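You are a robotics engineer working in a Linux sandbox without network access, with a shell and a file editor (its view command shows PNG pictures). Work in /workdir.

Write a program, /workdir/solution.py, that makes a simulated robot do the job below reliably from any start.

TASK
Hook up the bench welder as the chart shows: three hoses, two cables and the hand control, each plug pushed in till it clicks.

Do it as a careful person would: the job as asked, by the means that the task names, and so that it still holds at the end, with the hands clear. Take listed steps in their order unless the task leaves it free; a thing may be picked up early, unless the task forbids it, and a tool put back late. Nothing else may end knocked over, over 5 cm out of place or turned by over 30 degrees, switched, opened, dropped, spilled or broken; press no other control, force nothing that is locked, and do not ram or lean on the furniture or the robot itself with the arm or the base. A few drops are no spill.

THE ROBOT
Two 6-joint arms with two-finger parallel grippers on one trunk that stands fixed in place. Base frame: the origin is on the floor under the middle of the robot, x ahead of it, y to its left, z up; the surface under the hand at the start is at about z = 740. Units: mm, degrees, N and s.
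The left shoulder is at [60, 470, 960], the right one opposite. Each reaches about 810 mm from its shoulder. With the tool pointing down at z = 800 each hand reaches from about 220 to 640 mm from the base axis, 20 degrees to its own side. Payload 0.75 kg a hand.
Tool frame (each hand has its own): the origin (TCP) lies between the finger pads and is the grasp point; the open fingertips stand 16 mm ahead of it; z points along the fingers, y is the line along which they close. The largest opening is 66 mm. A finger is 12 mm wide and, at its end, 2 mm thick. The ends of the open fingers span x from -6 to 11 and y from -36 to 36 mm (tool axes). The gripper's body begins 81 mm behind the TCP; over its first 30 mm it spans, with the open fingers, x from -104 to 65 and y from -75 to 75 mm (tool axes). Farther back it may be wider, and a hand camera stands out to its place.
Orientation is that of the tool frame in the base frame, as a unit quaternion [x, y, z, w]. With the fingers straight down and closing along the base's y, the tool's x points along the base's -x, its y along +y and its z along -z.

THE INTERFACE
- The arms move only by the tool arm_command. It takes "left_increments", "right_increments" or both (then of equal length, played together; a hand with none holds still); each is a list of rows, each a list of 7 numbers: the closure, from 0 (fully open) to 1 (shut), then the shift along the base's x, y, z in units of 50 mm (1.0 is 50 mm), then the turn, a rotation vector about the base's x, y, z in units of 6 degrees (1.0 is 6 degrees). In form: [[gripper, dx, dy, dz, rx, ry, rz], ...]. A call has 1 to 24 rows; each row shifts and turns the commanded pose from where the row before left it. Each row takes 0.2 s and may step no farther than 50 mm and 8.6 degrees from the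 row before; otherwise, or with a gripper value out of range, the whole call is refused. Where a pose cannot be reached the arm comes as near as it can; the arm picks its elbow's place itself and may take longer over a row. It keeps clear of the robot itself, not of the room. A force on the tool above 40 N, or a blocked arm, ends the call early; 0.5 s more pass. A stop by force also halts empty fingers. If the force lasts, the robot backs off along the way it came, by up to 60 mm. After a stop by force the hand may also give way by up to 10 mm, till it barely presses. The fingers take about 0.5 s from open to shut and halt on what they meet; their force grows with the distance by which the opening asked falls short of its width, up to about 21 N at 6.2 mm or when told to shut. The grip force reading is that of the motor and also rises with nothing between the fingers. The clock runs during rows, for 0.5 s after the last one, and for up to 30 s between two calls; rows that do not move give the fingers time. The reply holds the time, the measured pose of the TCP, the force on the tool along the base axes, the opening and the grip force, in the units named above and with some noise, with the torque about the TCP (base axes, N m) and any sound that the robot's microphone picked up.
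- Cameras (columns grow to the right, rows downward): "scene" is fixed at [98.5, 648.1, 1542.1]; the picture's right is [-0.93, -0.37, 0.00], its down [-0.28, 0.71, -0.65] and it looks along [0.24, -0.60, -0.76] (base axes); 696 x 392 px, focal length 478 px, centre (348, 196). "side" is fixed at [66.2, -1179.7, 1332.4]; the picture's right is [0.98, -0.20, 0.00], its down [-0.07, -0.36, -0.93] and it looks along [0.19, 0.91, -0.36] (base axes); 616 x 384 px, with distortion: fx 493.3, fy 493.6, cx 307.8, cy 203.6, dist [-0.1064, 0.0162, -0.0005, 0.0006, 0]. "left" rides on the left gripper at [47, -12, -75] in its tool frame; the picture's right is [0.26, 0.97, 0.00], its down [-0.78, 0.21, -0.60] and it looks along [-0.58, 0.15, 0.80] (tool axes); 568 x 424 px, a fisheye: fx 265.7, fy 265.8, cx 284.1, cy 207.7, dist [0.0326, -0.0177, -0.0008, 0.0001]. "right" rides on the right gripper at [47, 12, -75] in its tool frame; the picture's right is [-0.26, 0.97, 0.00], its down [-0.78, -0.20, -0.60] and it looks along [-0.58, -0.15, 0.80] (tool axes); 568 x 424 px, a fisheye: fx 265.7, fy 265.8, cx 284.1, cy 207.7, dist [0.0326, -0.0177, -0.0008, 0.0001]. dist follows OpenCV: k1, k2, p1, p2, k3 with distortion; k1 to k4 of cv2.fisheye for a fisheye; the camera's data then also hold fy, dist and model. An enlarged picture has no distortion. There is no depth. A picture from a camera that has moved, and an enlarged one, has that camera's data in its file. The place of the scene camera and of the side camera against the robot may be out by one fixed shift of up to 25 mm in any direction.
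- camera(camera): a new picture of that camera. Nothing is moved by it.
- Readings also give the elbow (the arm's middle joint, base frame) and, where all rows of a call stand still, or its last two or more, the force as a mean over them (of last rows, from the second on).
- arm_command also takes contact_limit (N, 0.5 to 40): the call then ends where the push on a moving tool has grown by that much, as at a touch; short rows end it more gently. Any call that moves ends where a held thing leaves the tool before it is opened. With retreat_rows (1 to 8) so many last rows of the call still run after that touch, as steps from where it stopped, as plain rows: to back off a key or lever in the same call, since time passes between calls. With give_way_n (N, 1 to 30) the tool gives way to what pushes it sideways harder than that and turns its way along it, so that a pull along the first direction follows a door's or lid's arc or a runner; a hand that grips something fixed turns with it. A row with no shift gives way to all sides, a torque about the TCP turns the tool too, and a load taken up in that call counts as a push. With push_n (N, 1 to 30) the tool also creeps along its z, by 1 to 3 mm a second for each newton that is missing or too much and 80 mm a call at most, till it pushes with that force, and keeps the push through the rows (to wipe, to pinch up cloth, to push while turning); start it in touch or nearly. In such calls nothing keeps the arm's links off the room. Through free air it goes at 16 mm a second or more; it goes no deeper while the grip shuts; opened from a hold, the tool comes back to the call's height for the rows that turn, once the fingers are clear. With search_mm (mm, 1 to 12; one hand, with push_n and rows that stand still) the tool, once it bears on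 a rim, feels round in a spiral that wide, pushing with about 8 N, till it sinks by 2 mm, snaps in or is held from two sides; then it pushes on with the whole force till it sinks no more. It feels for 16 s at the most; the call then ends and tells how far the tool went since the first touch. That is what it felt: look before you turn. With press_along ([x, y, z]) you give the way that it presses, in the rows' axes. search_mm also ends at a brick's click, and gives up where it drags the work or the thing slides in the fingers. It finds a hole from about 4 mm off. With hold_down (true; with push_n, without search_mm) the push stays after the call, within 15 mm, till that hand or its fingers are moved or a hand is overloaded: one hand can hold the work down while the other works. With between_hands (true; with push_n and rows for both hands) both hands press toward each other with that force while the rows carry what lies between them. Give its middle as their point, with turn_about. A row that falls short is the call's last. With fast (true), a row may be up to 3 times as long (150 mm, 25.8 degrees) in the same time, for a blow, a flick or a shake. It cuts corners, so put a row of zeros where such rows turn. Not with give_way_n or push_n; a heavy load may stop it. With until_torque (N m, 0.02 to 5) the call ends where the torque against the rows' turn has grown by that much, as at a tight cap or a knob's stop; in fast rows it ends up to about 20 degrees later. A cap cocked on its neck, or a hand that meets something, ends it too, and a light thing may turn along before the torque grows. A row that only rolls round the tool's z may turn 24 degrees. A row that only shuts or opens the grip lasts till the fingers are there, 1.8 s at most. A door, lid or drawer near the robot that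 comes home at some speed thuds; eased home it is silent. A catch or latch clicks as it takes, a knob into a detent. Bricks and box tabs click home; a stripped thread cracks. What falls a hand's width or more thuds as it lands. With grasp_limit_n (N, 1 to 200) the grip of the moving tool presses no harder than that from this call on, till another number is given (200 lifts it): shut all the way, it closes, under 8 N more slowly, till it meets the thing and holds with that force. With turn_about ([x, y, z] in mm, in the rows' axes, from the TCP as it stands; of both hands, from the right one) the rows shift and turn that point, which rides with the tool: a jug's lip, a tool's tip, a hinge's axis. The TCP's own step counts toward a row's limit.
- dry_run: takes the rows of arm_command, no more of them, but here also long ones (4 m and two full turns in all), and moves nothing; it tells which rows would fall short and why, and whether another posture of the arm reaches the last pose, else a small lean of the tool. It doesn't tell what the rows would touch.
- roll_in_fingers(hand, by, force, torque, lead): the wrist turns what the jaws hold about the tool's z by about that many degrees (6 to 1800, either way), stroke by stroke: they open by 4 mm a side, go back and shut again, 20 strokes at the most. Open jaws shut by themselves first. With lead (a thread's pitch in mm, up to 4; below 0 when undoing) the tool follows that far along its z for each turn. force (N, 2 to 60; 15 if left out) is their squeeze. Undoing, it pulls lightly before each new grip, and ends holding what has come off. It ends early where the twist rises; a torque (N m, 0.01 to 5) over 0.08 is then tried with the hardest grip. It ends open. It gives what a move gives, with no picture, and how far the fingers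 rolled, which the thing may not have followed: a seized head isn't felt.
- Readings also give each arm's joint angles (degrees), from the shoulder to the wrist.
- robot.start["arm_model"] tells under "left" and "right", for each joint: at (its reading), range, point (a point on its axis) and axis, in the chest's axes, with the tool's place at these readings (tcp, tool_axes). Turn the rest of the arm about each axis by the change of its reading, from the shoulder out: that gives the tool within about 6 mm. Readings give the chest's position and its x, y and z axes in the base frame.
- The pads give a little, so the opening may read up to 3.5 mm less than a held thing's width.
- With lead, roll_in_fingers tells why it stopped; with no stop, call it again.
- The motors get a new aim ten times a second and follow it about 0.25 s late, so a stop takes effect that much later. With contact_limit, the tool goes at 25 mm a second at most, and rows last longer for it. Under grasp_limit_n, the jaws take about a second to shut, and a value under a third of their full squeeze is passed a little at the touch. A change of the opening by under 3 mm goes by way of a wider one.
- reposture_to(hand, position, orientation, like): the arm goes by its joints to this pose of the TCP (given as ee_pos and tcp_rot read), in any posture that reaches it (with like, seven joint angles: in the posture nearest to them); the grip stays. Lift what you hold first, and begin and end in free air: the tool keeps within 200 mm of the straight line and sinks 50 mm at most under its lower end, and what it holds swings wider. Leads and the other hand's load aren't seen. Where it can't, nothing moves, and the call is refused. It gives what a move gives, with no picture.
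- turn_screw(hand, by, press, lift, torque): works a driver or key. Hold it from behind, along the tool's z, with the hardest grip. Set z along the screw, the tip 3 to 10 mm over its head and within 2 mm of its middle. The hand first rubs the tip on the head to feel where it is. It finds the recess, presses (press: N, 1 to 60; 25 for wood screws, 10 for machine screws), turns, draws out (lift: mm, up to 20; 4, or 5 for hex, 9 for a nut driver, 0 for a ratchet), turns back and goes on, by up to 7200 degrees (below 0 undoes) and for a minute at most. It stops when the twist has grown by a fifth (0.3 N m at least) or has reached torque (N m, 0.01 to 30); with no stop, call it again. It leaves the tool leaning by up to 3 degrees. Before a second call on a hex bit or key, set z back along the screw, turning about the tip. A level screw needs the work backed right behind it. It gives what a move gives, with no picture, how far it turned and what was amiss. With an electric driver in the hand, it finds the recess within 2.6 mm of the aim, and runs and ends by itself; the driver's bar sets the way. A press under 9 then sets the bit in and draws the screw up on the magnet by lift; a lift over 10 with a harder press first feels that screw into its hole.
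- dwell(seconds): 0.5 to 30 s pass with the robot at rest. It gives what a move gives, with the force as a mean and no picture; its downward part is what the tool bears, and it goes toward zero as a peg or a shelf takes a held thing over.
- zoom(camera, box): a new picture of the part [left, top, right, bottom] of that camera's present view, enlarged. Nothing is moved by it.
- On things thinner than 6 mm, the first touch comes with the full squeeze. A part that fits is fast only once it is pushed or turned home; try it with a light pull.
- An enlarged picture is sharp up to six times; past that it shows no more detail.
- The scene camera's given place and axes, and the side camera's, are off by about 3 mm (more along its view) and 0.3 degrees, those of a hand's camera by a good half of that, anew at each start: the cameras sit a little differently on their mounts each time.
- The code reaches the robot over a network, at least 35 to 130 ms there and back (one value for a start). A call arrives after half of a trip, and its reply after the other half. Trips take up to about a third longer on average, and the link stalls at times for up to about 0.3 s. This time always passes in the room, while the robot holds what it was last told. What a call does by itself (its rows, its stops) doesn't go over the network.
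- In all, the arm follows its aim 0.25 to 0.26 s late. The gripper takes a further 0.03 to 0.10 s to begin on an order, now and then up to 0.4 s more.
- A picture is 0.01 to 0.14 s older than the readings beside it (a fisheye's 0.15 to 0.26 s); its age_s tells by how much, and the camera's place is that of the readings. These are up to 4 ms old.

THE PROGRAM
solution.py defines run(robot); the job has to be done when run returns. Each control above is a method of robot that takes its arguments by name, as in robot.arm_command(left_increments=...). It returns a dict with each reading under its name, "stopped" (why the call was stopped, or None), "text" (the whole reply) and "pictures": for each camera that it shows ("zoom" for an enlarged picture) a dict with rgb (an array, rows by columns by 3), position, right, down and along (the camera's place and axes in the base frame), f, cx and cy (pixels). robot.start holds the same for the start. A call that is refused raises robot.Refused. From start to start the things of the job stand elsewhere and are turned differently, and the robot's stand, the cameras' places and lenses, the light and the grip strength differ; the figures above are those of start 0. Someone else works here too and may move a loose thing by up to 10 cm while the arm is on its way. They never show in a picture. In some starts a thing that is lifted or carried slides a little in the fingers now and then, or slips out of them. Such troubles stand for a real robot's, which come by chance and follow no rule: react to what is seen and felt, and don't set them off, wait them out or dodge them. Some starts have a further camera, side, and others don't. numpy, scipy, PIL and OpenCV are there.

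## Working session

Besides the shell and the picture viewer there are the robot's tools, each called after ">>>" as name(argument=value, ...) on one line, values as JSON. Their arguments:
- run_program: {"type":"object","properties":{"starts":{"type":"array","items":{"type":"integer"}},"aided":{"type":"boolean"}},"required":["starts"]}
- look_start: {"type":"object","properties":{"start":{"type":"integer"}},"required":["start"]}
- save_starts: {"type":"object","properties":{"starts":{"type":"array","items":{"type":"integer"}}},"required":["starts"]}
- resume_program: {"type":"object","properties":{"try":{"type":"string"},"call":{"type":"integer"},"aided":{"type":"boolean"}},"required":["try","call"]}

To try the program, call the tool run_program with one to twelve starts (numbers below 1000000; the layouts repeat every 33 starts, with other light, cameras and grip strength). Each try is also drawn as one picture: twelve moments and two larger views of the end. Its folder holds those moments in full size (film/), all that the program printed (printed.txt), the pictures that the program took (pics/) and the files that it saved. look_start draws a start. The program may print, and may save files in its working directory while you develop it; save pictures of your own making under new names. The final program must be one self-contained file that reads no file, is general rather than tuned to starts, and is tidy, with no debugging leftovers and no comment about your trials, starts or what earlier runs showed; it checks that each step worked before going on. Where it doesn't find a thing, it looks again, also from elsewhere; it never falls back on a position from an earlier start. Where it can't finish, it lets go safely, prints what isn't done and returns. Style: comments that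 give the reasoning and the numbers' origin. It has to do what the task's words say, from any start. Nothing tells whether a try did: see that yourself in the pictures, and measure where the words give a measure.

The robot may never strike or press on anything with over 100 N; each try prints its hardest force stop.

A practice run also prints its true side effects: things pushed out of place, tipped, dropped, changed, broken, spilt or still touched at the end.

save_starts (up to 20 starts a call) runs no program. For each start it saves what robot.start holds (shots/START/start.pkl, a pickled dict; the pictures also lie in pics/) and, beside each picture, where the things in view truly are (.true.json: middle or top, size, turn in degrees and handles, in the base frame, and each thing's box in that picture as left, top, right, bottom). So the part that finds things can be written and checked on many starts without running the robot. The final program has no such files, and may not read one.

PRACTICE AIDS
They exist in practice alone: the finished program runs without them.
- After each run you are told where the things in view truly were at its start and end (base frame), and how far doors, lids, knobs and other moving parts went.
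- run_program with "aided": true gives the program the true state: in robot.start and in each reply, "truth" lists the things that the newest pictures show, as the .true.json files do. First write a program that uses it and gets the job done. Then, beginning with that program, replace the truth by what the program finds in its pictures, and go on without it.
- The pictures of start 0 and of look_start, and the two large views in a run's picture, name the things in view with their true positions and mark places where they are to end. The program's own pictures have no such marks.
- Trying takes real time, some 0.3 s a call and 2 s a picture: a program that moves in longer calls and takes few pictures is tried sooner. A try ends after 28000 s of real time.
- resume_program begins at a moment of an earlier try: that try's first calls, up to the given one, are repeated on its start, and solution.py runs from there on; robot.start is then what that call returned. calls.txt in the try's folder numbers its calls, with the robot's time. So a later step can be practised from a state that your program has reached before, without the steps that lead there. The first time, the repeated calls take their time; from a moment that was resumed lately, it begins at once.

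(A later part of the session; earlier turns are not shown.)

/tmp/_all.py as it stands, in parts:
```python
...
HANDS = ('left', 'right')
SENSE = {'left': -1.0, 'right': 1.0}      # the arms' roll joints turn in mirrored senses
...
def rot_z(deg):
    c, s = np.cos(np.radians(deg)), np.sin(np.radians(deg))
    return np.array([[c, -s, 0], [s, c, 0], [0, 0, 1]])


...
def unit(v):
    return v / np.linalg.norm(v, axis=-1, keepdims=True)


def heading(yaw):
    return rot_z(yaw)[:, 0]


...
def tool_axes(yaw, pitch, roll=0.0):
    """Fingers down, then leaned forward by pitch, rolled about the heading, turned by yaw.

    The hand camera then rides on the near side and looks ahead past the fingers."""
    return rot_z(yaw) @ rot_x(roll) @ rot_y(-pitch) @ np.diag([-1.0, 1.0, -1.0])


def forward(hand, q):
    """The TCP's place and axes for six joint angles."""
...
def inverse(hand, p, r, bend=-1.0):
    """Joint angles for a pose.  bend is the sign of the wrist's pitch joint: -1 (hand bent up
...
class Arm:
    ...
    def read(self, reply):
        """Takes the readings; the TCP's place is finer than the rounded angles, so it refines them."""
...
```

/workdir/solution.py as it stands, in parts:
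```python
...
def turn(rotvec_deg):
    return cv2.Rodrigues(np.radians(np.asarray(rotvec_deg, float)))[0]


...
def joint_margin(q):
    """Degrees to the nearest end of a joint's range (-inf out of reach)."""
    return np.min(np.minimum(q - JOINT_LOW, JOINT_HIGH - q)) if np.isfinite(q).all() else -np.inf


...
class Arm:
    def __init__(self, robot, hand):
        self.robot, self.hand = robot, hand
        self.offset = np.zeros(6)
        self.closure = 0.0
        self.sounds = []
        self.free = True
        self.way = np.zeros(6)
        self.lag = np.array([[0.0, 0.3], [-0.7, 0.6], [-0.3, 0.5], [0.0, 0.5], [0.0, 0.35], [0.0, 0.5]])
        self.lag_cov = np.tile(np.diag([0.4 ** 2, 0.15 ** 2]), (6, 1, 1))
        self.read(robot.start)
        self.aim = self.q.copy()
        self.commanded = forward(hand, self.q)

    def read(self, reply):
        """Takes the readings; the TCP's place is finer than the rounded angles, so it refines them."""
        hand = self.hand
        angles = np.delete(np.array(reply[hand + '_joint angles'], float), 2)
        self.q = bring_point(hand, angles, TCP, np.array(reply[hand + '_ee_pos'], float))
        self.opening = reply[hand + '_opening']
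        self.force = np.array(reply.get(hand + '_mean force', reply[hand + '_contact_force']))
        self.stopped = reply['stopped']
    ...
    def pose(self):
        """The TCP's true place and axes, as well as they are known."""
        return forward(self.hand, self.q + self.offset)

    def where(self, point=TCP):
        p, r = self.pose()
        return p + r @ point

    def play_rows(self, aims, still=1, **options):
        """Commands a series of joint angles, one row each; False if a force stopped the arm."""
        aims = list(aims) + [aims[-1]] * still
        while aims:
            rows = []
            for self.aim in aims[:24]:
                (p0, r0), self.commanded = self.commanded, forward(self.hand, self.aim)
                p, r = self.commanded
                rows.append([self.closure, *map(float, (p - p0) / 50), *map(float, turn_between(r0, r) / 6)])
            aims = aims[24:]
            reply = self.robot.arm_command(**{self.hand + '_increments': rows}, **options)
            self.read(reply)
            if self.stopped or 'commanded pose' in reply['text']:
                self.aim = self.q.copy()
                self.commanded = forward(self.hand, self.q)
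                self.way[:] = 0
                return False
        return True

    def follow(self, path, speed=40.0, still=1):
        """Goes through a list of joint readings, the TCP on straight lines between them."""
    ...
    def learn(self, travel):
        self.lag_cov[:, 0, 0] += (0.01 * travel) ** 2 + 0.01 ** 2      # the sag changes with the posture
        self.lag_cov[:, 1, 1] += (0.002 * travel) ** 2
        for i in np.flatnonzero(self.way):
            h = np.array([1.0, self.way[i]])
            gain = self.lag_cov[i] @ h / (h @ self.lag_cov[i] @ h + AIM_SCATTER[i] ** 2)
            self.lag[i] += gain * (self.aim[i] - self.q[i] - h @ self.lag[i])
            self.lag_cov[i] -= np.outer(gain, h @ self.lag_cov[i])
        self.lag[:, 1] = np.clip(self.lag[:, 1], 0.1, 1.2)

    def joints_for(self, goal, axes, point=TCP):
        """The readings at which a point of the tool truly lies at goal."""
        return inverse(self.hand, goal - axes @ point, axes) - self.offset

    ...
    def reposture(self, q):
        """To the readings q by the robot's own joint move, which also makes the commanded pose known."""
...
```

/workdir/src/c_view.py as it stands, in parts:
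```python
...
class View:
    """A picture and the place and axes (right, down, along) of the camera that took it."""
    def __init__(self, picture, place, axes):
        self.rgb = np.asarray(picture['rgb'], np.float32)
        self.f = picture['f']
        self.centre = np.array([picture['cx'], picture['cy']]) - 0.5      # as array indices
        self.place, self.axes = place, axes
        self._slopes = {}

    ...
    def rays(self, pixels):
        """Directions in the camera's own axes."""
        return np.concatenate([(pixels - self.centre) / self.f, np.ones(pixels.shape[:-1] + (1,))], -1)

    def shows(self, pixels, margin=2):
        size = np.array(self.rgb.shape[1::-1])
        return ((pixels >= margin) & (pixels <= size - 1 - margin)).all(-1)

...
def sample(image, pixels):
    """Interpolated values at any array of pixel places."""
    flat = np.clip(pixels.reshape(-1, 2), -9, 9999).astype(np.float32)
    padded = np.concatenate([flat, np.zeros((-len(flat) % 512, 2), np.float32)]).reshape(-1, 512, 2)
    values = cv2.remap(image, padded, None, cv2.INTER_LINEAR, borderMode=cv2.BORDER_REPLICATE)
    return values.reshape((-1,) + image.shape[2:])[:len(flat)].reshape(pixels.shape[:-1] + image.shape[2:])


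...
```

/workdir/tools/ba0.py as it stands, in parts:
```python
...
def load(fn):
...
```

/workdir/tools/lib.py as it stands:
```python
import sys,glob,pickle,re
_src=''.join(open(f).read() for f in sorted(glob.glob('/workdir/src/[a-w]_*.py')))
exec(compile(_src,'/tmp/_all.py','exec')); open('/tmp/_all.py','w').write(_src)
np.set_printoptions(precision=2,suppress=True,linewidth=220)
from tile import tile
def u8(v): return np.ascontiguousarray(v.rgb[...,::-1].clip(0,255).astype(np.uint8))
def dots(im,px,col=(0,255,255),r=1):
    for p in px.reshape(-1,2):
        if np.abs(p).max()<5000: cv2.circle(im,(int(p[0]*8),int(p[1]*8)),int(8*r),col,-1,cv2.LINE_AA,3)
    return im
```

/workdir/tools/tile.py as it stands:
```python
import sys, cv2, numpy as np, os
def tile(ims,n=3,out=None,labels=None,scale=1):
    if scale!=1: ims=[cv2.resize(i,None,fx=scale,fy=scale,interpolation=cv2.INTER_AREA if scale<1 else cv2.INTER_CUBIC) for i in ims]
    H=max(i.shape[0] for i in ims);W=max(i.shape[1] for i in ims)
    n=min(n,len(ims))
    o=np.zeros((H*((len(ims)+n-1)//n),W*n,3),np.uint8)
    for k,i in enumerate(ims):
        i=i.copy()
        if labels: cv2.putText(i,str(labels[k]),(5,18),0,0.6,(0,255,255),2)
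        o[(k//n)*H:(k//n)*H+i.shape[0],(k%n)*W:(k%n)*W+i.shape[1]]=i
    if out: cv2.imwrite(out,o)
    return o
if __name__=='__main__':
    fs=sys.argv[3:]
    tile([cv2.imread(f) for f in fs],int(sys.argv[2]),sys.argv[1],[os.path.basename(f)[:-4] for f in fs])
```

View /workdir/v/a.png

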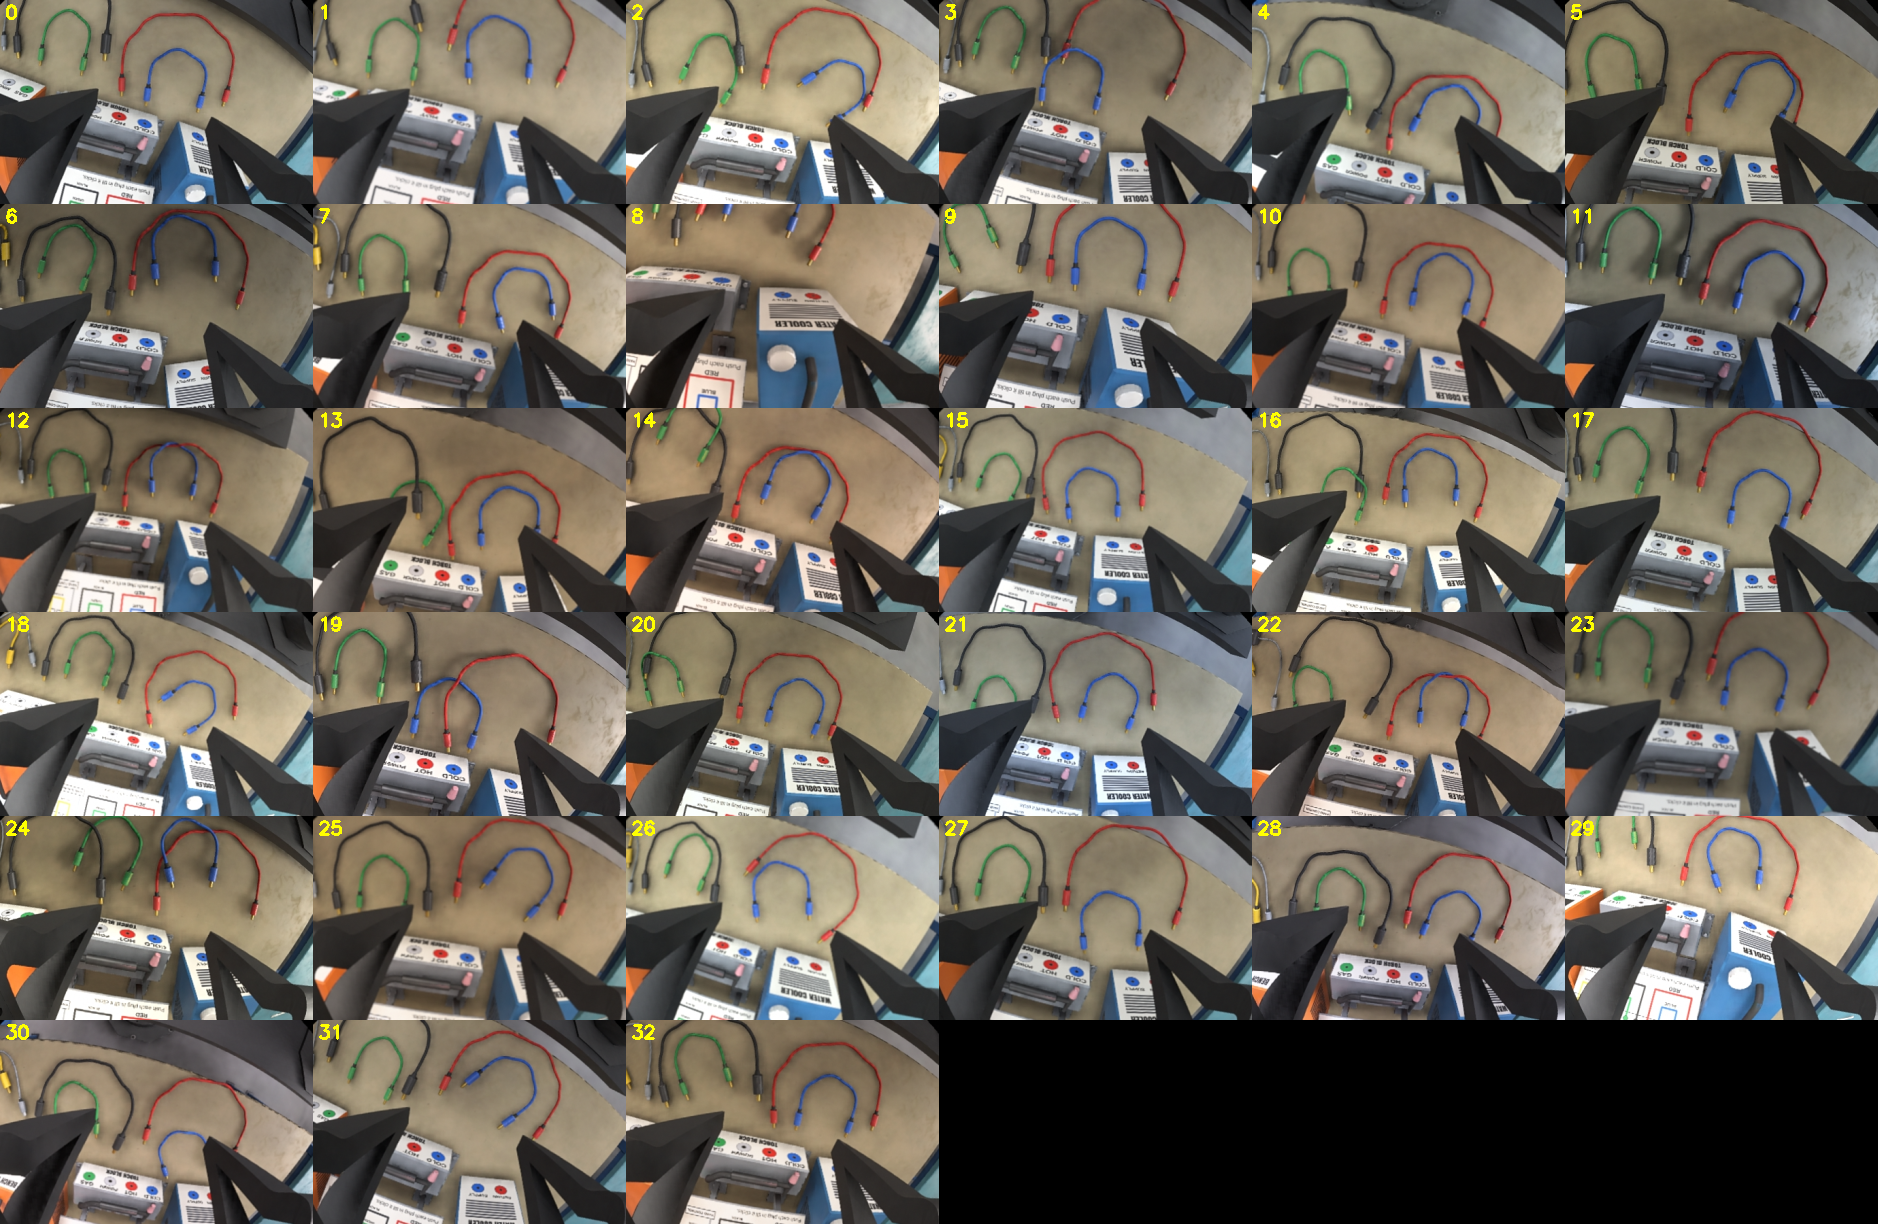

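```bash
cd /workdir; python3 - <<E
import pickle,numpy as np
st=pickle.load(open('shots/3/start.pkl','rb'))
print({k:(v if k not in('pictures','arm_model','text') else '...') for k,v in st.items()})
print({k:v for k,v in st['pictures']['left'].items() if k!='rgb'})
L=pickle.load(open('runs/016_start0/log.pkl','rb'))
for l in L[:4]: print(l['tag'],l['pic']['rgb'].shape,{k:v for k,v in l['pic'].items() if k!='rgb'})
print(L[0]['truth'])
E
cat runs/016_start0/solution.py | sed -n '/def run/,$p'; grep -n "mean" runs/016_start0/printed.txt runs/009_start0/printed.txt| head -5; tail -c 1500 runs/009_start0/printed.txt
```

```text
{'stopped': None, 'text': '...', 't': 0.0, 'left_ee_pos': [349.5, 228.7, 1062.1], 'left_tcp_rot': [0.0, 1.0, 0.004, -0.006], 'left_contact_force': [-0.7, 0.2, 0.1], 'left_moment': [-0.01, -0.02, 0.0], 'left_opening': 66.0, 'left_finger_force': 0.1, 'left_joint angles': [39.8, 3.9, 0.0, 84.8, 0.1, 92.1, 39.7], 'left_elbow': [121.7, 416.8, 1254.9], 'right_ee_pos': [345.9, -65.7, 1010.8], 'right_tcp_rot': [-0.002, 1.0, -0.007, -0.005], 'right_contact_force': [-0.1, -0.4, -0.7], 'right_moment': [-0.05, 0.03, -0.04], 'right_opening': 65.9, 'right_finger_force': 0.0, 'right_joint angles': [54.7, 29.5, 0.0, 57.0, 0.0, 94.6, 54.4], 'right_elbow': [175.2, -306.8, 1190.6], 'chest position': [0.2, -0.2, 960.1], 'chest axes': [[1.0, 0.0, 0.0], [0.0, 1.0, 0.0], [0.0, 0.0, 1.0]], 'pictures': '...', 'arm_model': '...'}
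{'position': array([ 303.4,  215.9, 1138.4]), 'right': array([-0.2569,  0.9664,  0.0106]), 'down': array([0.7829, 0.2016, 0.5886]), 'along': array([ 0.5667,  0.1594, -0.8084]), 'f': 265.7, 'cx': 284.1, 'cy': 207.7, 'fy': 265.8, 'dist': array([ 0.0326, -0.0177, -0.0008,  0.0001]), 'model': 'fisheye', 'age_s': 0.226}
red top (568, 568, 3) {'position': array([339.2, 396.9, 866.1]), 'right': array([ 0.441 , -0.8973, -0.0146]), 'down': array([-0.7026, -0.3554,  0.6166]), 'along': array([-0.5585, -0.2616, -0.7872]), 'f': 569.0, 'cx': 284.2, 'cy': 619.2, 'age_s': 0.213}
red pre45 (568, 568, 3) {'position': array([272.1, 354.1, 832.1]), 'right': array([-0.3935,  0.9139, -0.0991]), 'down': array([0.1995, 0.1902, 0.9613]), 'along': array([ 0.8974,  0.3584, -0.2571]), 'f': 667.8, 'cx': 284.1, 'cy': 587.2, 'age_s': 0.227}
red pre20 (568, 568, 3) {'position': array([268.3, 359.1, 807.9]), 'right': array([-0.4   ,  0.9114, -0.096 ]), 'down': array([0.2042, 0.1907, 0.9601]), 'along': array([ 0.8934,  0.3646, -0.2625]), 'f': 701.7, 'cx': 284.1, 'cy': 531.6, 'age_s': 0.216}
red held (568, 568, 3) {'position': array([268.7, 357.6, 787.4]), 'right': array([-0.391 ,  0.9152, -0.0973]), 'down': array([0.1943, 0.1854, 0.9632]), 'along': array([ 0.8996,  0.3577, -0.2503]), 'f': 737.8, 'cx': 284.2, 'cy': 439.7, 'age_s': 0.229}
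[{'name': 'blue hose', 'centre': [330.0, 251.0, 744.0], 'corners': [[395.0, 198.0, 748.0], [368.0, 325.0, 748.0], [307.0, 295.0, 743.0], [333.0, 198.0, 743.0]], 'top_z': 748.0}, {'name': 'blue plug', 'centre': [395.0, 331.0, 748.0], 'size': [16.0, 16.0, 57.0], 'yaw': -78.0, 'tilt': 90, 'foot_top_z': [740.0, 756.0]}, {'name': 'blue plug', 'centre': [422.0, 204.0, 748.0], 'size': [16.0, 16.0, 57.0], 'yaw': -78.0, 'tilt': 90, 'foot_top_z': [740.0, 756.0]}, {'name': 'red hose', 'centre': [271.0, 234.0, 744.0], 'corners': [[389.0, 133.0, 748.0], [329.0, 378.0, 748.0], [236.0, 329.0, 743.0], [265.0, 145.0, 743.0]], 'top_z': 748.0}, {'name': 'red plug', 'centre': [356.0, 385.0, 748.0], 'size': [16.0, 16.0, 57.0], 'yaw': -76.0, 'tilt': 90, 'foot_top_z': [740.0, 756.0]}, {'name': 'red plug', 'centre': [416.0, 140.0, 748.0], 'size': [16.0, 16.0, 57.0], 'yaw': -76.0, 'tilt': 90, 'foot_top_z': [740.0, 756.0]}, {'name': 'green hose', 'centre': [314.0, -14.0, 744.0], 'corners': [[364.0, -71.0, 747.0], [366.0, 42.0, 747.0], [304.0, 32.0, 743.0], [292.0, -50.0, 743.0]], 'top_z': 747.0}, {'name': 'green plug', 'centre': [392.0, 41.0, 747.0], 'size': [15.0, 15.0, 55.0], 'yaw': -91.0, 'tilt': 90, 'foot_top_z': [740.0, 755.0]}, {'name': 'green plug', 'centre': [391.0, -72.0, 747.0], 'size': [15.0, 15.0, 55.0], 'yaw': -91.0, 'tilt': 90, 'foot_top_z': [740.0, 755.0]}, {'name': 'black cable', 'centre': [239.0, -51.0, 744.0], 'corners': [[341.0, -151.0, 751.0], [303.0, 77.0, 751.0], [212.0, 40.0, 744.0], [235.0, -143.0, 744.0]], 'top_z': 751.0}, {'name': 'black plug', 'centre': [336.0, 83.0, 751.0], 'size': [22.0, 22.0, 69.0], 'yaw': -80.0, 'tilt': 90, 'foot_top_z': [740.0, 762.0]}, {'name': 'black plug', 'centre': [374.0, -145.0, 751.0], 'size': [22.0, 22.0, 69.0], 'yaw': -80.0, 'tilt': 90, 'foot_top_z':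 [740.0, 762.0]}, {'name': 'yellow cable', 'centre': [299.0, -366.0, 745.0], 'corners': [[364.0, -420.0, 751.0], [328.0, -287.0, 751.0], [277.0, -312.0, 744.0], [307.0, -424.0, 744.0]], 'top_z': 751.0}, {'name': 'yellow plug', 'centre': [360.0, -278.0, 751.0], 'size': [22.0, 22.0, 69.0], 'yaw': -75.0, 'tilt': 90, 'foot_top_z': [740.0, 762.0]}, {'name': 'yellow plug', 'centre': [396.0, -411.0, 751.0], 'size': [22.0, 22.0, 69.0], 'yaw': -75.0, 'tilt': 90, 'foot_top_z': [740.0, 762.0]}, {'name': 'grey lead', 'centre': [252.0, -236.0, 745.0], 'corners': [[343.0, -200.0, 749.0], [343.0, -200.0, 749.0], [206.0, -268.0, 744.0], [212.0, -315.0, 752.0]], 'top_z': 753.0}]
def run(robot):
    A={h:Arm(robot,h) for h in HANDS}
    for h in HANDS: A[h].offset=OFF[h]
    A['right'].reposture(A['right'].joints_for(np.array([330,-380,900.]),tool_axes(0,40)))
    J=[('left','red',(356,385,748),14,(466.9,406.2),-2.3),('left','green',(392,41,747),-1,(467.8,31.8),-.6),('left','black',(336,83,751),10,(468.4,91.5),-.6),
       ('right','grey',(371,-193,749),14,(443.3,-197.7),-8.2),('right','yellow',(360,-278,751),15,(435.1,-255.2),-8.2)]
    for h,n,c,yaw,s,sy in J:
        a=A[h]; c=np.array(c,float)+[0,-5.5,3]; d=heading(yaw)
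        a.grip(66)
        R=tool_axes(yaw+180,0)
        q=inverse(h,c-57*d+[0,0,110],R,1)-a.offset
        a.reposture(q); a.follow([inverse(h,c-57*d+[0,0,45],R,1)-a.offset],still=2)
        shot(a,[184,0,384,170],n+' top')
        a.follow([q])
        R=tool_axes(yaw,40); g=c-3*d; g[2]=763.5
        a.reposture(a.joints_for(g-40*d+[0,0,100],R))
        a.grip(42)
        a.follow([a.joints_for(g+[0,0,45],R)],still=2); shot(a,[194,20,374,200],n+' pre45')
        a.follow([a.joints_for(g+[0,0,20],R)],still=2); shot(a,[194,40,374,220],n+' pre20')
        a.nudge(g,R); print(n,a.force,a.where()-g)
        a.grip(0,4); shot(a,[194,70,374,250],n+' held'); print(a.opening)
        a.follow([a.joints_for(g-20*d+[0,0,45],R)])
        R2=tool_axes(sy,40); p=np.r_[s,798+763.5-c[2]]-(38+22)*heading(sy)
        a.follow([a.joints_for(p-10*heading(sy),R2)],still=2); a.nudge(p-3*heading(sy),R2); shot(a,[194,70,374,250],n+' stand')
        a.follow([a.joints_for(g-20*d+[0,0,45],R),a.joints_for(g+[0,0,10],R)]); a.nudge(g+[0,0,1],R); a.grip(42)
        a.follow([a.joints_for(g-40*d+[0,0,100],R)])
        if n=='black': a.follow([a.joints_for(np.array([330,380,900.]),tool_axes(0,40))])
    pickle.dump(LOG,open('log.pkl','wb'))
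runs/009_start0/printed.txt:39:right_mean force: [0.18, 0.06, 0.17]
the tool got {}
stopped in row 2 (left hand): the force on the tool changed by as much as was asked; the commanded pose now lies on the row's line, as far along as the tool got
    [([416.0, 352.0, 798.0], -91.0, 90, [790.0, 806.0]), ([415.0, 209.0, 748.0], -102.0, 90, [737.0, 759.0])] [409.38 346.78 814.27]
 left t 24.4 p [440.2 354.2 803.5] err [0. 0. 0.] rerr [0. 0. 0.] F [-12.19   2.65   3.42] q [ 24.1  17.3   0.  135.4  63.  -16.2 -48.5] op 14.7 21.0 stopped in row 4 (left hand): it sank and bears again, or is held from two sides; the commanded pose is now the measured one {'the left tool went since the first touch': [6.7, -0.4, -1.5], 'heard': 'snap'}
_ee_pos: [262.5, -122.4, 1074.0]
right_tcp_rot: [0.0, 1.0, -0.007, -0.002]
right_contact_force: [0.1, 0.5, -0.2]
right_mean force: [0.18, 0.06, 0.17]
right_moment: [0.05, 0.05, -0.01]
right_opening: 66.0
right_finger_force: 0.1
right_joint angles: [59.9, 9.1, 0.0, 75.7, -0.2, 96.0, 59.8]
right_elbow: [109.8, -379.1, 1244.9]
left joints allow a turn about the tool's z of: [130.0, -220.0]
the left tool went since the first touch: [6.7, -0.4, -1.5]
chest position: [-0.3, -0.0, 959.9]
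chest axes: [[1.0, 0.0, 0.0003], [0.0, 1.0, 0.0001], [-0.0003, -0.0001, 1.0]]
heard: snap
stopped in row 4 (left hand): it sank and bears again, or is held from two sides; the commanded pose is now the measured one
    [([450.0, 349.0, 795.0], -92.0, 91, [786.0, 803.0]), ([415.0, 209.0, 748.0], -105.0, 90, [738.0, 759.0])] [445.25 343.11 810.64]
```

```bash
cd /workdir; cat > src/d_ring.py <<'E'


# ---------------------------------------------------------------------------
# A socket is a black hole in a coloured ring on a white, upright panel.
# Each point of the ring's rim gives a plane through the camera that touches the
# ring; these planes are linear in the ring's middle.
# ---------------------------------------------------------------------------
RING = 17.0               # outer radius
TABLE = 740.0
SOCKET_HEIGHT = TABLE + 55.0


def circle(count):
    a = np.linspace(0, 2 * np.pi, count, endpoint=False)
    return np.c_[np.cos(a), np.sin(a)]


def ellipse_points(ellipse, count):
    """Points of an OpenCV ellipse and its outward normals."""
    middle, size, angle = ellipse
    axes = rot_z(angle)[:2, :2].T
    return middle + circle(count) * size / 2 @ axes, unit(circle(count) / size @ axes)


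def off_ellipse(ellipse, pixels):
    middle, size, angle = ellipse
    return (np.linalg.norm((pixels - middle) @ rot_z(angle)[:2, :2] / size * 2, axis=1) - 1) * np.mean(size) / 2


def rim_steps(view, pixels, normals, colour):
    """How clearly each pixel lies on a step from the ring's colour (2.5 px in) to white (2.5 px out)."""
    inner, outer = (sample(view.smooth, pixels + k * normals) for k in (-2.5, 2.5))
    white = outer.min(-1) > np.maximum(0.7 * outer.max(-1), 0.8 * colour.max())
    return np.clip(1 - inner.min(-1) / (outer.min(-1) + 1), 0, 0.4) * white * view.shows(pixels)


def seek_rim(view, pixels, normals, colour, reach):
    """The rim's pixels near those given (the steepest rise towards white), and which of them are clear."""
    steps = np.arange(-reach - 1, reach + 1.1, 0.25)
    whiteness = sample(view.smooth, pixels[:, None] + steps[:, None] * normals[:, None]).min(-1)
    rise = whiteness[:, 4:] - whiteness[:, :-4]
    steps = steps[2:-2]
    weight = np.maximum(rise - 0.6 * rise.max(1, keepdims=True), 0)
    weight *= np.abs(steps - steps[rise.argmax(1), None]) < 2
    found = pixels + (weight @ steps / (weight.sum(1) + 1e-9))[:, None] * normals
    inside = (rise.argmax(1) > 0) & (rise.argmax(1) < len(steps) - 1)
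    return found, inside & (rim_steps(view, found, normals, colour) > 0.15)


def touching_planes(view, pixels, normals):
    """The planes' normals in the camera's axes, pointing away from the ring."""
    return unit(np.c_[normals, -(normals * view.rays(pixels)[:, :2]).sum(1)])


def plane_gaps(planes, middle, facing):
    """By how many mm a ring juts through each plane (all in the camera's axes)."""
    return planes @ middle + RING * np.sqrt(1 - (planes @ facing) ** 2)


class Ring:
    """A ring as one picture shows it."""

    def __init__(self, view, planes, colour, hole):
        self.planes, self.colour = planes, colour
        facing = heading(0) @ view.axes              # the panels face the robot within about 10 degrees
        middle = np.linalg.lstsq(planes, -plane_gaps(planes, np.zeros(3), facing), rcond=None)[0]
        self.middle = middle
        self.pixels_per_mm = view.f / np.linalg.norm(middle)
        if colour.min() > 0.62 * colour.max():
            self.kind = 'wide' if hole > 0.315 else 'grey'      # holes of 0.345 and 0.287 of the ring's width
        else:
            self.kind = ('red', 'green', 'blue')[colour.argmax()]
        self.socket = None


def find_rings(view):
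    """The empty sockets of which at least 60 % of the rim show."""
    value = view.smooth.max(2)
    dark = np.uint8(value < 0.42 * cv2.morphologyEx(value, cv2.MORPH_CLOSE, np.ones((71, 71), np.uint8)))
    rings = []
    for contour in cv2.findContours(dark, cv2.RETR_LIST, cv2.CHAIN_APPROX_NONE)[0]:
        if not 12 <= len(contour) <= 260:
            continue
        middle, size, angle = hole = cv2.fitEllipse(contour)
        if not 3 < min(size) <= max(size) < 2 * min(size) or not view.shows(np.array(middle)):
            continue
        if np.abs(off_ellipse(hole, contour[:, 0])).max() > 0.9 + 0.04 * size[0] or not dark[int(middle[1]), int(middle[0])]:
            continue
        size = np.add(size, 1.0)                     # the contour runs through the last dark pixels
        colour = np.median(sample(view.smooth, ellipse_points((middle, 2 * size, angle), 36)[0]), 0)
        # A small hole's shape says little about the ring's, so several squeezes are tried with each size.
        squeezed = [np.sqrt(size.prod()) * np.array([k, 1 / k]) for k in np.linspace(0.75, 1.0, 8)]
        trials = [(middle, s * k, angle) for s in squeezed for k in np.geomspace(2.4, 6.2, 28)]
        pixels, normals = (np.array(a) for a in zip(*(ellipse_points(e, 24) for e in trials)))
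        ellipse = trials[rim_steps(view, pixels, normals, colour).mean(1).argmax()]
        for reach, slack in ((3 + 0.05 * max(ellipse[1]), 2.0), (3.0, 0.8), (1.5, 0.5)):
            pixels, normals = ellipse_points(ellipse, 72)
            pixels, clear = seek_rim(view, pixels, normals, colour, reach)
            good = clear
            for tolerance in (3 * slack, slack):
                if good.sum() >= 30:
                    ellipse = cv2.fitEllipse(np.float32(pixels[good]))
                    good = clear & (np.abs(off_ellipse(ellipse, pixels)) < tolerance)
            if good.sum() < 30:
                break
        width = np.sqrt(np.prod(ellipse[1]))
        if good.sum() >= 44 and np.linalg.norm(np.subtract(ellipse[0], middle)) < 0.04 * width:
            planes = touching_planes(view, pixels[good], normals[good])
            rings.append(Ring(view, planes, colour, np.sqrt(size.prod()) / width))
    return rings
E
git init -q . 2>/dev/null; mv src/d_plug.py src/f_plug.py
python3 - <<'E'
import re
s=open('/workdir/src/c_view.py').read()
s=s.replace("""        self.f = picture['f']
""","""        self.smooth = cv2.GaussianBlur(self.rgb, (0, 0), 0.7)
        self.f = picture['f']
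""")
open('/workdir/src/c_view.py','w').write(s)
E
cat > tools/t_ring.py <<'E'
from lib import *
import time
ims=[]
for s in (0,5,14):
    L=pickle.load(open(f'../runs/006_start{s}/log.pkl','rb'))
    for t,r in L:
        if 'zoom' in r['pictures']:
            p=r['pictures']['zoom']; v=View(p,p['position'],np.c_[p['right'],p['down'],p['along']])
            t0=time.time(); R=find_rings(v); dt=time.time()-t0
            import rings0; R0=rings0.find_rings(p['rgb'])
            print(s,round(dt,2),len(R0),[(x.kind,len(x.planes),(v.place+v.axes@x.middle).round().tolist()) for x in R])
E
cd tools; python3 t_ring.py | cut -c1-230 | awk 'NR%3==0'; rm -rf /workdir/.git
```

```text
0 0.12 2 [('red', 72, [468.0, 413.0, 794.0]), ('blue', 72, [461.0, 351.0, 793.0])]
0 0.14 3 [('red', 72, [476.0, 415.0, 794.0]), ('blue', 72, [469.0, 351.0, 793.0]), ('blue', 47, [464.0, 217.0, 791.0])]
0 0.21 5 [('red', 72, [484.0, 420.0, 794.0]), ('blue', 50, [484.0, 361.0, 788.0]), ('blue', 72, [470.0, 215.0, 792.0]), ('red', 72, [465.0, 155.0, 790.0])]
0 0.14 4 [('blue', 72, [477.0, 216.0, 794.0]), ('red', 72, [474.0, 156.0, 791.0]), ('grey', 72, [466.0, 95.0, 790.0]), ('green', 72, [464.0, 36.0, 786.0])]
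0 0.08 1 [('grey', 65, [469.0, -398.0, 802.0])]
0 0.06 1 [('grey', 72, [451.0, -257.0, 795.0])]
0 0.11 2 [('grey', 72, [435.0, -255.0, 798.0]), ('wide', 70, [450.0, -200.0, 798.0])]
0 0.16 2 [('grey', 72, [452.0, -145.0, 797.0]), ('green', 72, [470.0, -87.0, 798.0])]
0 0.09 1 [('green', 72, [452.0, -85.0, 798.0])]
5 0.09 2 [('red', 72, [554.0, 374.0, 784.0]), ('blue', 56, [562.0, 312.0, 783.0])]
5 0.08 2 [('red', 72, [550.0, 381.0, 796.0]), ('blue', 72, [561.0, 321.0, 793.0])]
5 0.11 3 [('blue', 72, [552.0, 315.0, 794.0]), ('blue', 72, [558.0, 196.0, 791.0]), ('red', 51, [562.0, 136.0, 790.0])]
5 0.19 3 [('red', 72, [554.0, 136.0, 790.0]), ('grey', 62, [555.0, 77.0, 790.0]), ('green', 72, [564.0, 18.0, 786.0])]
5 0.14 4 [('blue', 72, [539.0, 187.0, 786.0]), ('red', 72, [542.0, 129.0, 784.0]), ('grey', 71, [541.0, 69.0, 784.0]), ('green', 72, [549.0, 12.0, 780.0])]
5 0.06 1 [('grey', 72, [574.0, -398.0, 793.0])]
5 0.11 2 [('grey', 72, [544.0, -267.0, 795.0]), ('wide', 72, [539.0, -209.0, 797.0])]
5 0.12 3 [('wide', 72, [545.0, -207.0, 794.0]), ('grey', 72, [540.0, -149.0, 796.0]), ('green', 72, [538.0, -91.0, 797.0])]
5 0.11 2 [('grey', 46, [551.0, 79.0, 815.0])]
14 0.08 2 [('red', 72, [516.0, 357.0, 792.0])]
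14 0.1 2 [('red', 72, [516.0, 354.0, 792.0]), ('blue', 47, [516.0, 291.0, 790.0])]
14 0.08 2 [('red', 72, [517.0, 359.0, 790.0]), ('blue', 72, [516.0, 297.0, 787.0])]
14 0.14 3 [('red', 72, [518.0, 356.0, 787.0]), ('blue', 72, [517.0, 294.0, 784.0])]
14 0.14 2 [('blue', 72, [516.0, 165.0, 786.0]), ('red', 72, [510.0, 105.0, 784.0])]
14 0.11 1 [('grey', 70, [500.0, -471.0, 810.0])]
14 0.21 3 [('grey', 47, [503.0, -336.0, 800.0]), ('wide', 54, [515.0, -280.0, 798.0]), ('grey', 65, [525.0, -222.0, 797.0])]
14 0.13 2 [('grey', 72, [514.0, -221.0, 805.0]), ('green', 72, [524.0, -163.0, 805.0])]
14 0.11 2 [('green', 72, [496.0, -162.0, 794.0]), ('green', 72, [512.0, -52.0, 791.0])]
14 0.09 2 [('green', 72, [496.0, -45.0, 791.0]), ('grey', 72, [501.0, 13.0, 790.0])]
```

```bash
cd /workdir/tools; cat > t1.py <<'E'
from lib import *
for z,pitch in ((870,50),(880,55),(850,45),(900,50)):
  for x in (340,):
    for y in (520,470,410,300,190,80,0):
        print(z,pitch,x,y,' | '.join(str(inverse('left',np.array([x,y,z]),tool_axes(yaw,pitch)).round().astype(int)[1:5]) for yaw in (-20,0,20)))
E
python3 t1.py
```

```text
870 50 340 520 [ -5 158 -84 -40] | [-11 164 -39 -26] | [-11 164  38 -26]
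870 50 340 470 [ -9 162 -66 -33] | [-13 166   0 -23] | [ -9 162  66 -33]
870 50 340 410 [-11 164 -31 -25] | [-10 163  45 -28] | [ -4 157  86 -41]
870 50 340 300 [ -4 156  39 -25] | [  1 150  83 -38] | [  7 140 106 -52]
870 50 340 190 [  8 139  74 -30] | [ 13 130 101 -45] | [ 20 118 118 -60]
870 50 340 80 [ 21 117  96 -35] | [ 27 106 113 -53] | [ 35  91 125 -70]
870 50 340 0 [ 31  98 109 -40] | [ 38  84 121 -59] | [ 48  65 129 -79]
880 55 340 520 [ -5 159 -81 -46] | [-11 166 -37 -33] | [-12 166  36 -33]
880 55 340 470 [ -9 164 -63 -40] | [-13 168   0 -30] | [ -9 164  63 -40]
880 55 340 410 [-12 166 -29 -32] | [-11 165  42 -34] | [ -4 158  83 -47]
880 55 340 300 [ -4 158  36 -32] | [  1 151  79 -44] | [  8 140 103 -56]
880 55 340 190 [  8 141  67 -35] | [ 13 131  96 -50] | [ 21 118 114 -64]
880 55 340 80 [ 20 119  88 -38] | [ 27 106 108 -56] | [ 35  91 121 -73]
880 55 340 0 [ 31 100 100 -42] | [ 38  85 115 -61] | [ 49  64 125 -82]
850 45 340 520 [ -2 157 -83 -35] | [ -7 162 -37 -23] | [ -7 162  36 -23]
850 45 340 470 [ -5 161 -64 -29] | [ -8 164   0 -21] | [ -5 161  64 -29]
850 45 340 410 [ -7 162 -30 -22] | [ -6 162  43 -24] | [ -1 156  86 -36]
850 45 340 300 [  0 154  40 -22] | [  4 148  84 -33] | [  9 139 108 -46]
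850 45 340 190 [ 11 137  78 -26] | [ 15 129 104 -41] | [ 21 118 121 -55]
850 45 340 80 [ 23 115 103 -32] | [ 28 105 118 -49] | [ 35  91 129 -66]
850 45 340 0 [ 33  96 116 -38] | [ 40  83 126 -57] | [ 49  65 133 -76]
900 50 340 520 [-14 156 -96 -40] | [-21 162 -62 -19] | [-21 162  61 -18]
900 50 340 470 [-19 160 -84 -30] | [-23 164   0 -10] | [-19 160  84 -30]
900 50 340 410 [-21 162 -53 -16] | [-20 161  67 -21] | [-12 155  97 -42]
900 50 340 300 [-12 154  57 -19] | [ -6 148  93 -38] | [  2 138 112 -54]
900 50 340 190 [  2 137  85 -29] | [  8 129 106 -47] | [ 16 117 120 -63]
900 50 340 80 [ 17 116 103 -36] | [ 23 105 116 -54] | [ 31  90 127 -72]
900 50 340 0 [ 28  97 114 -41] | [ 35  83 123 -61] | [ 46  63 130 -82]
```

```bash
cd /workdir/tools; cat > t1.py <<'E'
from lib import *
S=[pickle.load(open(f'../shots/{s}/start.pkl','rb')) for s in range(33)]
for h in HANDS:
    P=np.array([s[h+'_ee_pos'] for s in S]); print(h,P.min(0),P.max(0))
    Q=np.array([np.delete(s[h+'_joint angles'],2) for s in S]); print(Q.min(0),Q.max(0))
    sg=-SENSE[h]
    for tgt,yaw,pitch in (([300,380,960],0,40),([340,400,885],-18,54),([330,380,900],0,54),([320,330,920],0,54)):
        q1=inverse(h,np.array(tgt)*[1,sg,1],tool_axes(yaw*sg,pitch)); worst=[]
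        for q0 in Q:
            T=np.array([forward(h,q0+t*(q1-q0))[0] for t in np.linspace(0,1,30)])
            worst.append([T[:,0].max(),T[T[:,2]<1010,0].max(),T[:,2].min(),np.abs(T[:,1]).min()])
        worst=np.array(worst); print(tgt,q1.round(),worst.max(0),worst.min(0))
E
python3 t1.py; grep -m3 -n -i "repost" ../runs/016_start0/calls.txt
```

```text
left [ 261.6   94.5 1010.9] [ 402.8  409.4 1142.1]
[ 11.4 -11.8  65.3  -0.1  83.7  11.3] [ 59.8  22.9  99.8   0.2 106.4  59.5]
[300, 380, 960] [  39.  -36.  151.  141.  -39. -116.] [406.81 340.51 960.   216.78] [364.26 334.04 960.    30.38]
[340, 400, 885] [  9. -14. 166. -17. -26.  10.] [440.8 440.8 885.  400. ] [389.51 389.51 884.91  94.8 ]
[330, 380, 900] [ 40. -17. 162.  71. -33. -41.] [404.84 401.47 900.   250.29] [344.52 344.52 900.    73.63]
[320, 330, 920] [ 55. -16. 155.  93. -41. -54.] [404.88 389.26 920.   186.61] [328.96 328.96 920.    26.19]
right [ 259.6 -229.1 1009.8] [ 373.7   16.6 1088.4]
[39.8  3.8 14.3 -0.1 83.1 39.4] [ 64.9  52.9  92.    0.2 113.8  64.6]
[300, 380, 960] [  39.  -36.  151.  141.  -39. -116.] [404.89 352.67 960.   118.86] [364.3  323.62 960.     0.05]
[340, 400, 885] [  9. -14. 166. -17. -26.  10.] [512.98 512.98 885.   229.35] [404.83 404.83 884.86   1.12]
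[330, 380, 900] [ 40. -17. 162.  71. -33. -41.] [385.32 385.32 900.   165.51] [344.84 344.84 900.     0.06]
[320, 330, 920] [ 55. -16. 155.  93. -41. -54.] [373.52 367.05 920.   110.49] [329.11 329.11 920.     0.46]
1:1 3.2 s reposture_to
3:3 7.7 s reposture_to
7:7 13.2 s reposture_to
```

```bash
cd /workdir; python3 - <<'E'
s=open('/workdir/src/b_arm.py').read()
s=s.replace("""        self.commanded = forward(hand, self.q)

    def read(""","""        self.commanded = forward(hand, self.q)
        first = robot.start['pictures'][hand]
        p, r = self.commanded
        axes = Rotation.from_matrix(np.c_[first['right'], first['down'], first['along']]).as_matrix()
        self.mount = r.T @ (first['position'] - p), r.T @ axes
        self.mount_error = np.zeros(6)
        self.lens = first['f'], np.array([first['cx'], first['cy']]), np.array(first['rgb'].shape[1::-1])

    def read(""")
s=s.replace("""        self.lag = np.array([[0.0, 0.3], [-0.7, 0.6], [-0.3, 0.5], [0.0, 0.5], [0.0, 0.35], [0.0, 0.5]])
        self.lag_cov = np.tile(np.diag([0.4 ** 2, 0.15 ** 2]), (6, 1, 1))""","""        self.lag = np.array([[0.0, 0.17], [-0.7, 0.5], [-0.3, 0.4], [0.0, 0.35], [0.0, 0.25], [0.0, 0.25]])
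        self.lag_cov = np.tile(np.diag([0.4 ** 2, 0.08 ** 2]), (6, 1, 1))""")
s=s.replace("""    def play_rows(""","""    def camera(self, q):
        \"\"\"The true place and axes of the hand's camera at the readings q.\"\"\"
        p, r = forward(self.hand, q + self.offset)
        return p + r @ (self.mount[0] + self.mount_error[:3]), r @ turn(self.mount_error[3:]) @ self.mount[1]

    def picture(self, points):
        \"\"\"An enlarged picture that takes in the given points, as far as they lie within 42 degrees of its axis.\"\"\"
        place, axes = self.camera(self.q)
        f, centre, size = self.lens
        c = (points - place) @ axes
        pixels = f * np.arctan2(np.hypot(c[:, 0], c[:, 1]), c[:, 2])[:, None] * unit(c[:, :2])
        pixels = np.clip(centre + np.clip(pixels, -195, 195), 0, size)
        low = np.minimum(pixels.min(0), size - 100)
        box = [int(v) for v in (*low, *np.maximum(pixels.max(0), low + 100))]
        return View(self.robot.zoom(camera=self.hand, box=box)['pictures']['zoom'], place, axes)

    def play_rows(""")
s=s.replace("""        for i in np.flatnonzero(self.way):
""","""        for i in np.flatnonzero(self.way * (np.abs(self.aim - self.q) < 3)):
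""")
open('/workdir/src/b_arm.py','w').write(s)
E
cat > src/e_bench.py <<'E'


# ---------------------------------------------------------------------------
# The bench: where the four units stand.  The rings also serve to calibrate the
# arms, so the units' poses, the joints' offsets and the cameras' mounts are
# fitted together to all the rings seen so far.
# ---------------------------------------------------------------------------
# Each unit's sockets from left to right, as its panel and the chart name them, and their spacing.
UNITS = {
    'water cooler': (62.0, [('RETURN', 'red'), ('SUPPLY', 'blue')]),
    'torch block': (60.0, [('COLD', 'blue'), ('HOT', 'red'), ('POWER', 'grey'), ('GAS', 'green')]),
    'welder': (58.0, [('GAS', 'green'), ('MINUS', 'grey'), ('REMOTE', 'wide'), ('PLUS', 'grey')]),
    'earth block': (0.0, [('WORK', 'grey')]),
}
OFFSET_SD = np.array([1.5, 1.5, 1.5, 2.0, 2.0, 4.0])       # the readings are out by 2 to 6 degrees in all
MOUNT_SD = np.array([1.7, 1.7, 1.7, 0.2, 0.2, 0.2])        # a good half of 3 mm and 0.3 degrees
SLACK_SD = np.full(6, 0.15)                                # the part of the offsets that changes with the posture


class Unit:
    def __init__(self, name, spacing, sockets):
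        self.name, self.spacing = name, spacing
        self.pose = None                                   # x, y of the middle of its sockets, and yaw
        self.sockets = [Socket(self, label, kind, ((len(sockets) - 1) / 2 - k) * spacing)
                        for k, (label, kind) in enumerate(sockets)]


class Socket:
    def __init__(self, owner, label, kind, shift):
        self.unit, self.label, self.kind, self.shift = owner, label, kind, shift

    def __str__(self):
        return f"the {self.unit.name}'s {self.label} socket"

    @property
    def inward(self):
        return heading(self.unit.pose[2])

    @property
    def place(self):
        x, y, yaw = self.unit.pose
        return np.array([x, y, SOCKET_HEIGHT]) + self.shift * heading(yaw + 90)


class Sighting:
    """The rings of one picture."""

    def __init__(self, arm, rings):
        self.arm, self.q, self.rings = arm, arm.q.copy(), rings
        self.slack = np.zeros(6)

    def place_of(self, ring):
        place, axes = self.arm.camera(self.q + self.slack)
        return place + axes @ ring.middle

    def misfit(self):
        """The rims' errors in units of their scatter."""
        place, axes = self.arm.camera(self.q + self.slack)
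        errors = []
        for ring in self.rings:
            if ring.socket:
                gaps = plane_gaps(ring.planes, (ring.socket.place - place) @ axes, ring.socket.inward @ axes)
                # Blur widens or narrows a whole rim alike, so its mean gap counts for little.
                errors.append((gaps - 0.9 * gaps.mean()) * ring.pixels_per_mm / 0.3)
        return np.concatenate(errors)


class Bench:
    def __init__(self, arms):
        self.arms = arms
        self.units = {name: Unit(name, *row) for name, row in UNITS.items()}
        self.sightings = []

    def sockets(self):
        return [socket for u in self.units.values() if u.pose is not None for socket in u.sockets]

    def note(self, arm, view):
        """Adds the rings that a picture shows."""
        sighting = Sighting(arm, find_rings(view))
        sighting.rings = [r for r in sighting.rings if abs(sighting.place_of(r)[2] - SOCKET_HEIGHT) < 45]
        self.sightings.append(sighting)
        self.name_pairs(sighting)
        self.adjust()
        if self.name_singles():
            self.adjust()

    def name_pairs(self, sighting):
        """Two rings side by side tell which they are: no pair of kinds occurs twice."""
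        rings = sorted(sighting.rings, key=lambda ring: -sighting.place_of(ring)[1])
        for left, right in zip(rings, rings[1:]):
            gap = sighting.place_of(left) - sighting.place_of(right)
            for u in self.units.values():
                for a, b in zip(u.sockets, u.sockets[1:]):
                    if (a.kind, b.kind) == (left.kind, right.kind) and abs(gap[1] - u.spacing) < 9 and abs(gap[0]) < 35:
                        left.socket, right.socket = a, b
                        if u.pose is None:
                            u.pose = sighting.place_of(left) * [1, 1, 0] - [0, a.shift, 0]

    def name_singles(self):
        """Names lone rings by the units already placed; the lone grey one right of the welder is WORK."""
        welder, earth = self.units['welder'], self.units['earth block']
        named = False
        for sighting in self.sightings:
            for ring in (r for r in sighting.rings if not r.socket):
                place = sighting.place_of(ring)
                if earth.pose is None and welder.pose is not None and ring.kind == 'grey':
                    if place[1] < welder.sockets[-1].place[1] - 50:
                        earth.pose = place * [1, 1, 0]
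                for socket in self.sockets():
                    if socket.kind == ring.kind and np.linalg.norm((socket.place - place) * [0.5, 1, 0.5]) < 20:
                        ring.socket, named = socket, True
        return named

    def adjust(self):
        """Gauss-Newton steps on all the unknowns, which are changed in place."""
        sightings = [s for s in self.sightings if any(ring.socket for ring in s.rings)]
        blocks = [(a.offset, OFFSET_SD) for a in self.arms] + [(a.mount_error, MOUNT_SD) for a in self.arms]
        blocks += [(u.pose, np.array([1e4, 1e4, 15.0])) for u in self.units.values() if u.pose is not None]
        blocks += [(s.slack, SLACK_SD) for s in sightings]
        ends = np.cumsum([len(values) for values, _ in blocks])
        index = {id(values): np.arange(end - len(values), end) for (values, _), end in zip(blocks, ends)}
        prior = np.concatenate([sd ** -2.0 for _, sd in blocks])
        for _ in range(8):
            normal, pull = np.diag(prior), -prior * np.concatenate([values for values, _ in blocks])
            for s in sightings:
                used = [s.arm.offset, s.arm.mount_error, s.slack]
                used += [u.pose for u in {ring.socket.unit for ring in s.rings if ring.socket}]
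                misfit, rows = s.misfit(), []
                for values in used:
                    for k in range(len(values)):
                        values[k] += 1e-3
                        rows.append((s.misfit() - misfit) / 1e-3)
                        values[k] -= 1e-3
                rows, at = np.array(rows), np.concatenate([index[id(values)] for values in used])
                normal[np.ix_(at, at)] += rows @ rows.T
                pull[at] -= rows @ misfit
            step = np.linalg.solve(normal, pull)
            for values, _ in blocks:
                values += step[index[id(values)]]
            if np.abs(step).max() < 0.3:
                break
E
cat > src/x_exp.py <<'E'

import pickle
np.set_printoptions(precision=2,suppress=True,linewidth=200)
LOG=[]
def shot(a,points,tag):
    old=a.robot
    class W:
        def zoom(self,**k):
            r=old.zoom(**k); LOG.append(dict(tag=tag,hand=a.hand,q=a.q.copy(),opening=a.opening,pic=r['pictures']['zoom'],truth=r.get('truth'),box=k['box'],offset=a.offset.copy(),mount=a.mount,mount_error=a.mount_error.copy())); return r
    a.robot=W(); v=a.picture(points); a.robot=old; return v
def corners(centre,half):
    return centre+np.array([[i,j,k] for i in(-1,0,1) for j in(-1,0,1) for k in(-1,1)])*half
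E
cat src/[a-w]_*.py src/x_exp.py - > solution.py <<'E'
def run(robot):
    import time
    A={h:Arm(robot,h) for h in HANDS}; B=Bench(list(A.values()))
    for h in ('right','left'):
        a=A[h]; m=np.array([1,-SENSE[h],1])
        a.follow([inverse(h,m*[300,400,1050.],tool_axes(0,0),1)])
        a.reposture(a.joints_for(m*[320,380,910.],tool_axes(0,54)))
    for h in HANDS:
        a=A[h]; sg=-SENSE[h]; m=np.array([1,sg,1])
        for y,z,yaw,roll in ((470,875,0,0),(400,885,-18,8),(270,880,12,-8),(170,890,-15,8),(70,870,8,0),(30,885,-22,-8)):
            a.follow([a.joints_for(m*[340.,y,z],tool_axes(sg*yaw,54,sg*roll))],still=2)
            c=a.where()+170*heading(sg*yaw); c[2]=795
            v=shot(a,corners(c,[65,105,35]),f'survey {h} {y}')
            t=time.process_time(); B.note(a,v); print(h,y,[(r.kind,r.socket and r.socket.label) for r in B.sightings[-1].rings],round(time.process_time()-t,2),a.aim-a.q)
        a.follow([a.joints_for(m*[320,380,910.],tool_axes(0,54))])
    for u in B.units.values(): print(u.name,u.pose)
    for a in A.values(): print(a.offset,a.mount_error)
    for h in HANDS:
        a=A[h]; sg=-SENSE[h]; m=np.array([1,sg,1])
        for s in B.sockets():
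            if s.place[1]*sg>0:
                best=None
                for dy in (0,-15,15,-30,30):
                    yaw=s.unit.pose[2]+dy; c=s.place-105*s.inward; c[2]=748
                    p=c-70*heading(yaw); p[2]=858
                    q=a.joints_for(p,tool_axes(yaw,36))
                    if joint_margin(q)>8 and abs(q[3])<140 and q[4]<-12: best=q; break
                if best is None: print('no pose',s); continue
                ok=a.follow([best],still=2)
                v=shot(a,corners(c,[80,100,10]),f'look {s.label}'); LOG[-1]['sockets']=[(k.label,k.place,k.inward) for k in B.sockets()]; LOG[-1]['socket']=(s.place,s.inward)
                print(s.label,dy,ok,a.stopped,a.q.round(),np.abs(a.q-best).max().round(2))
        a.follow([a.joints_for(m*[320,380,910.],tool_axes(0,54))])
    pickle.dump(LOG,open('log.pkl','wb'))
E
```

```text
(no output)
```

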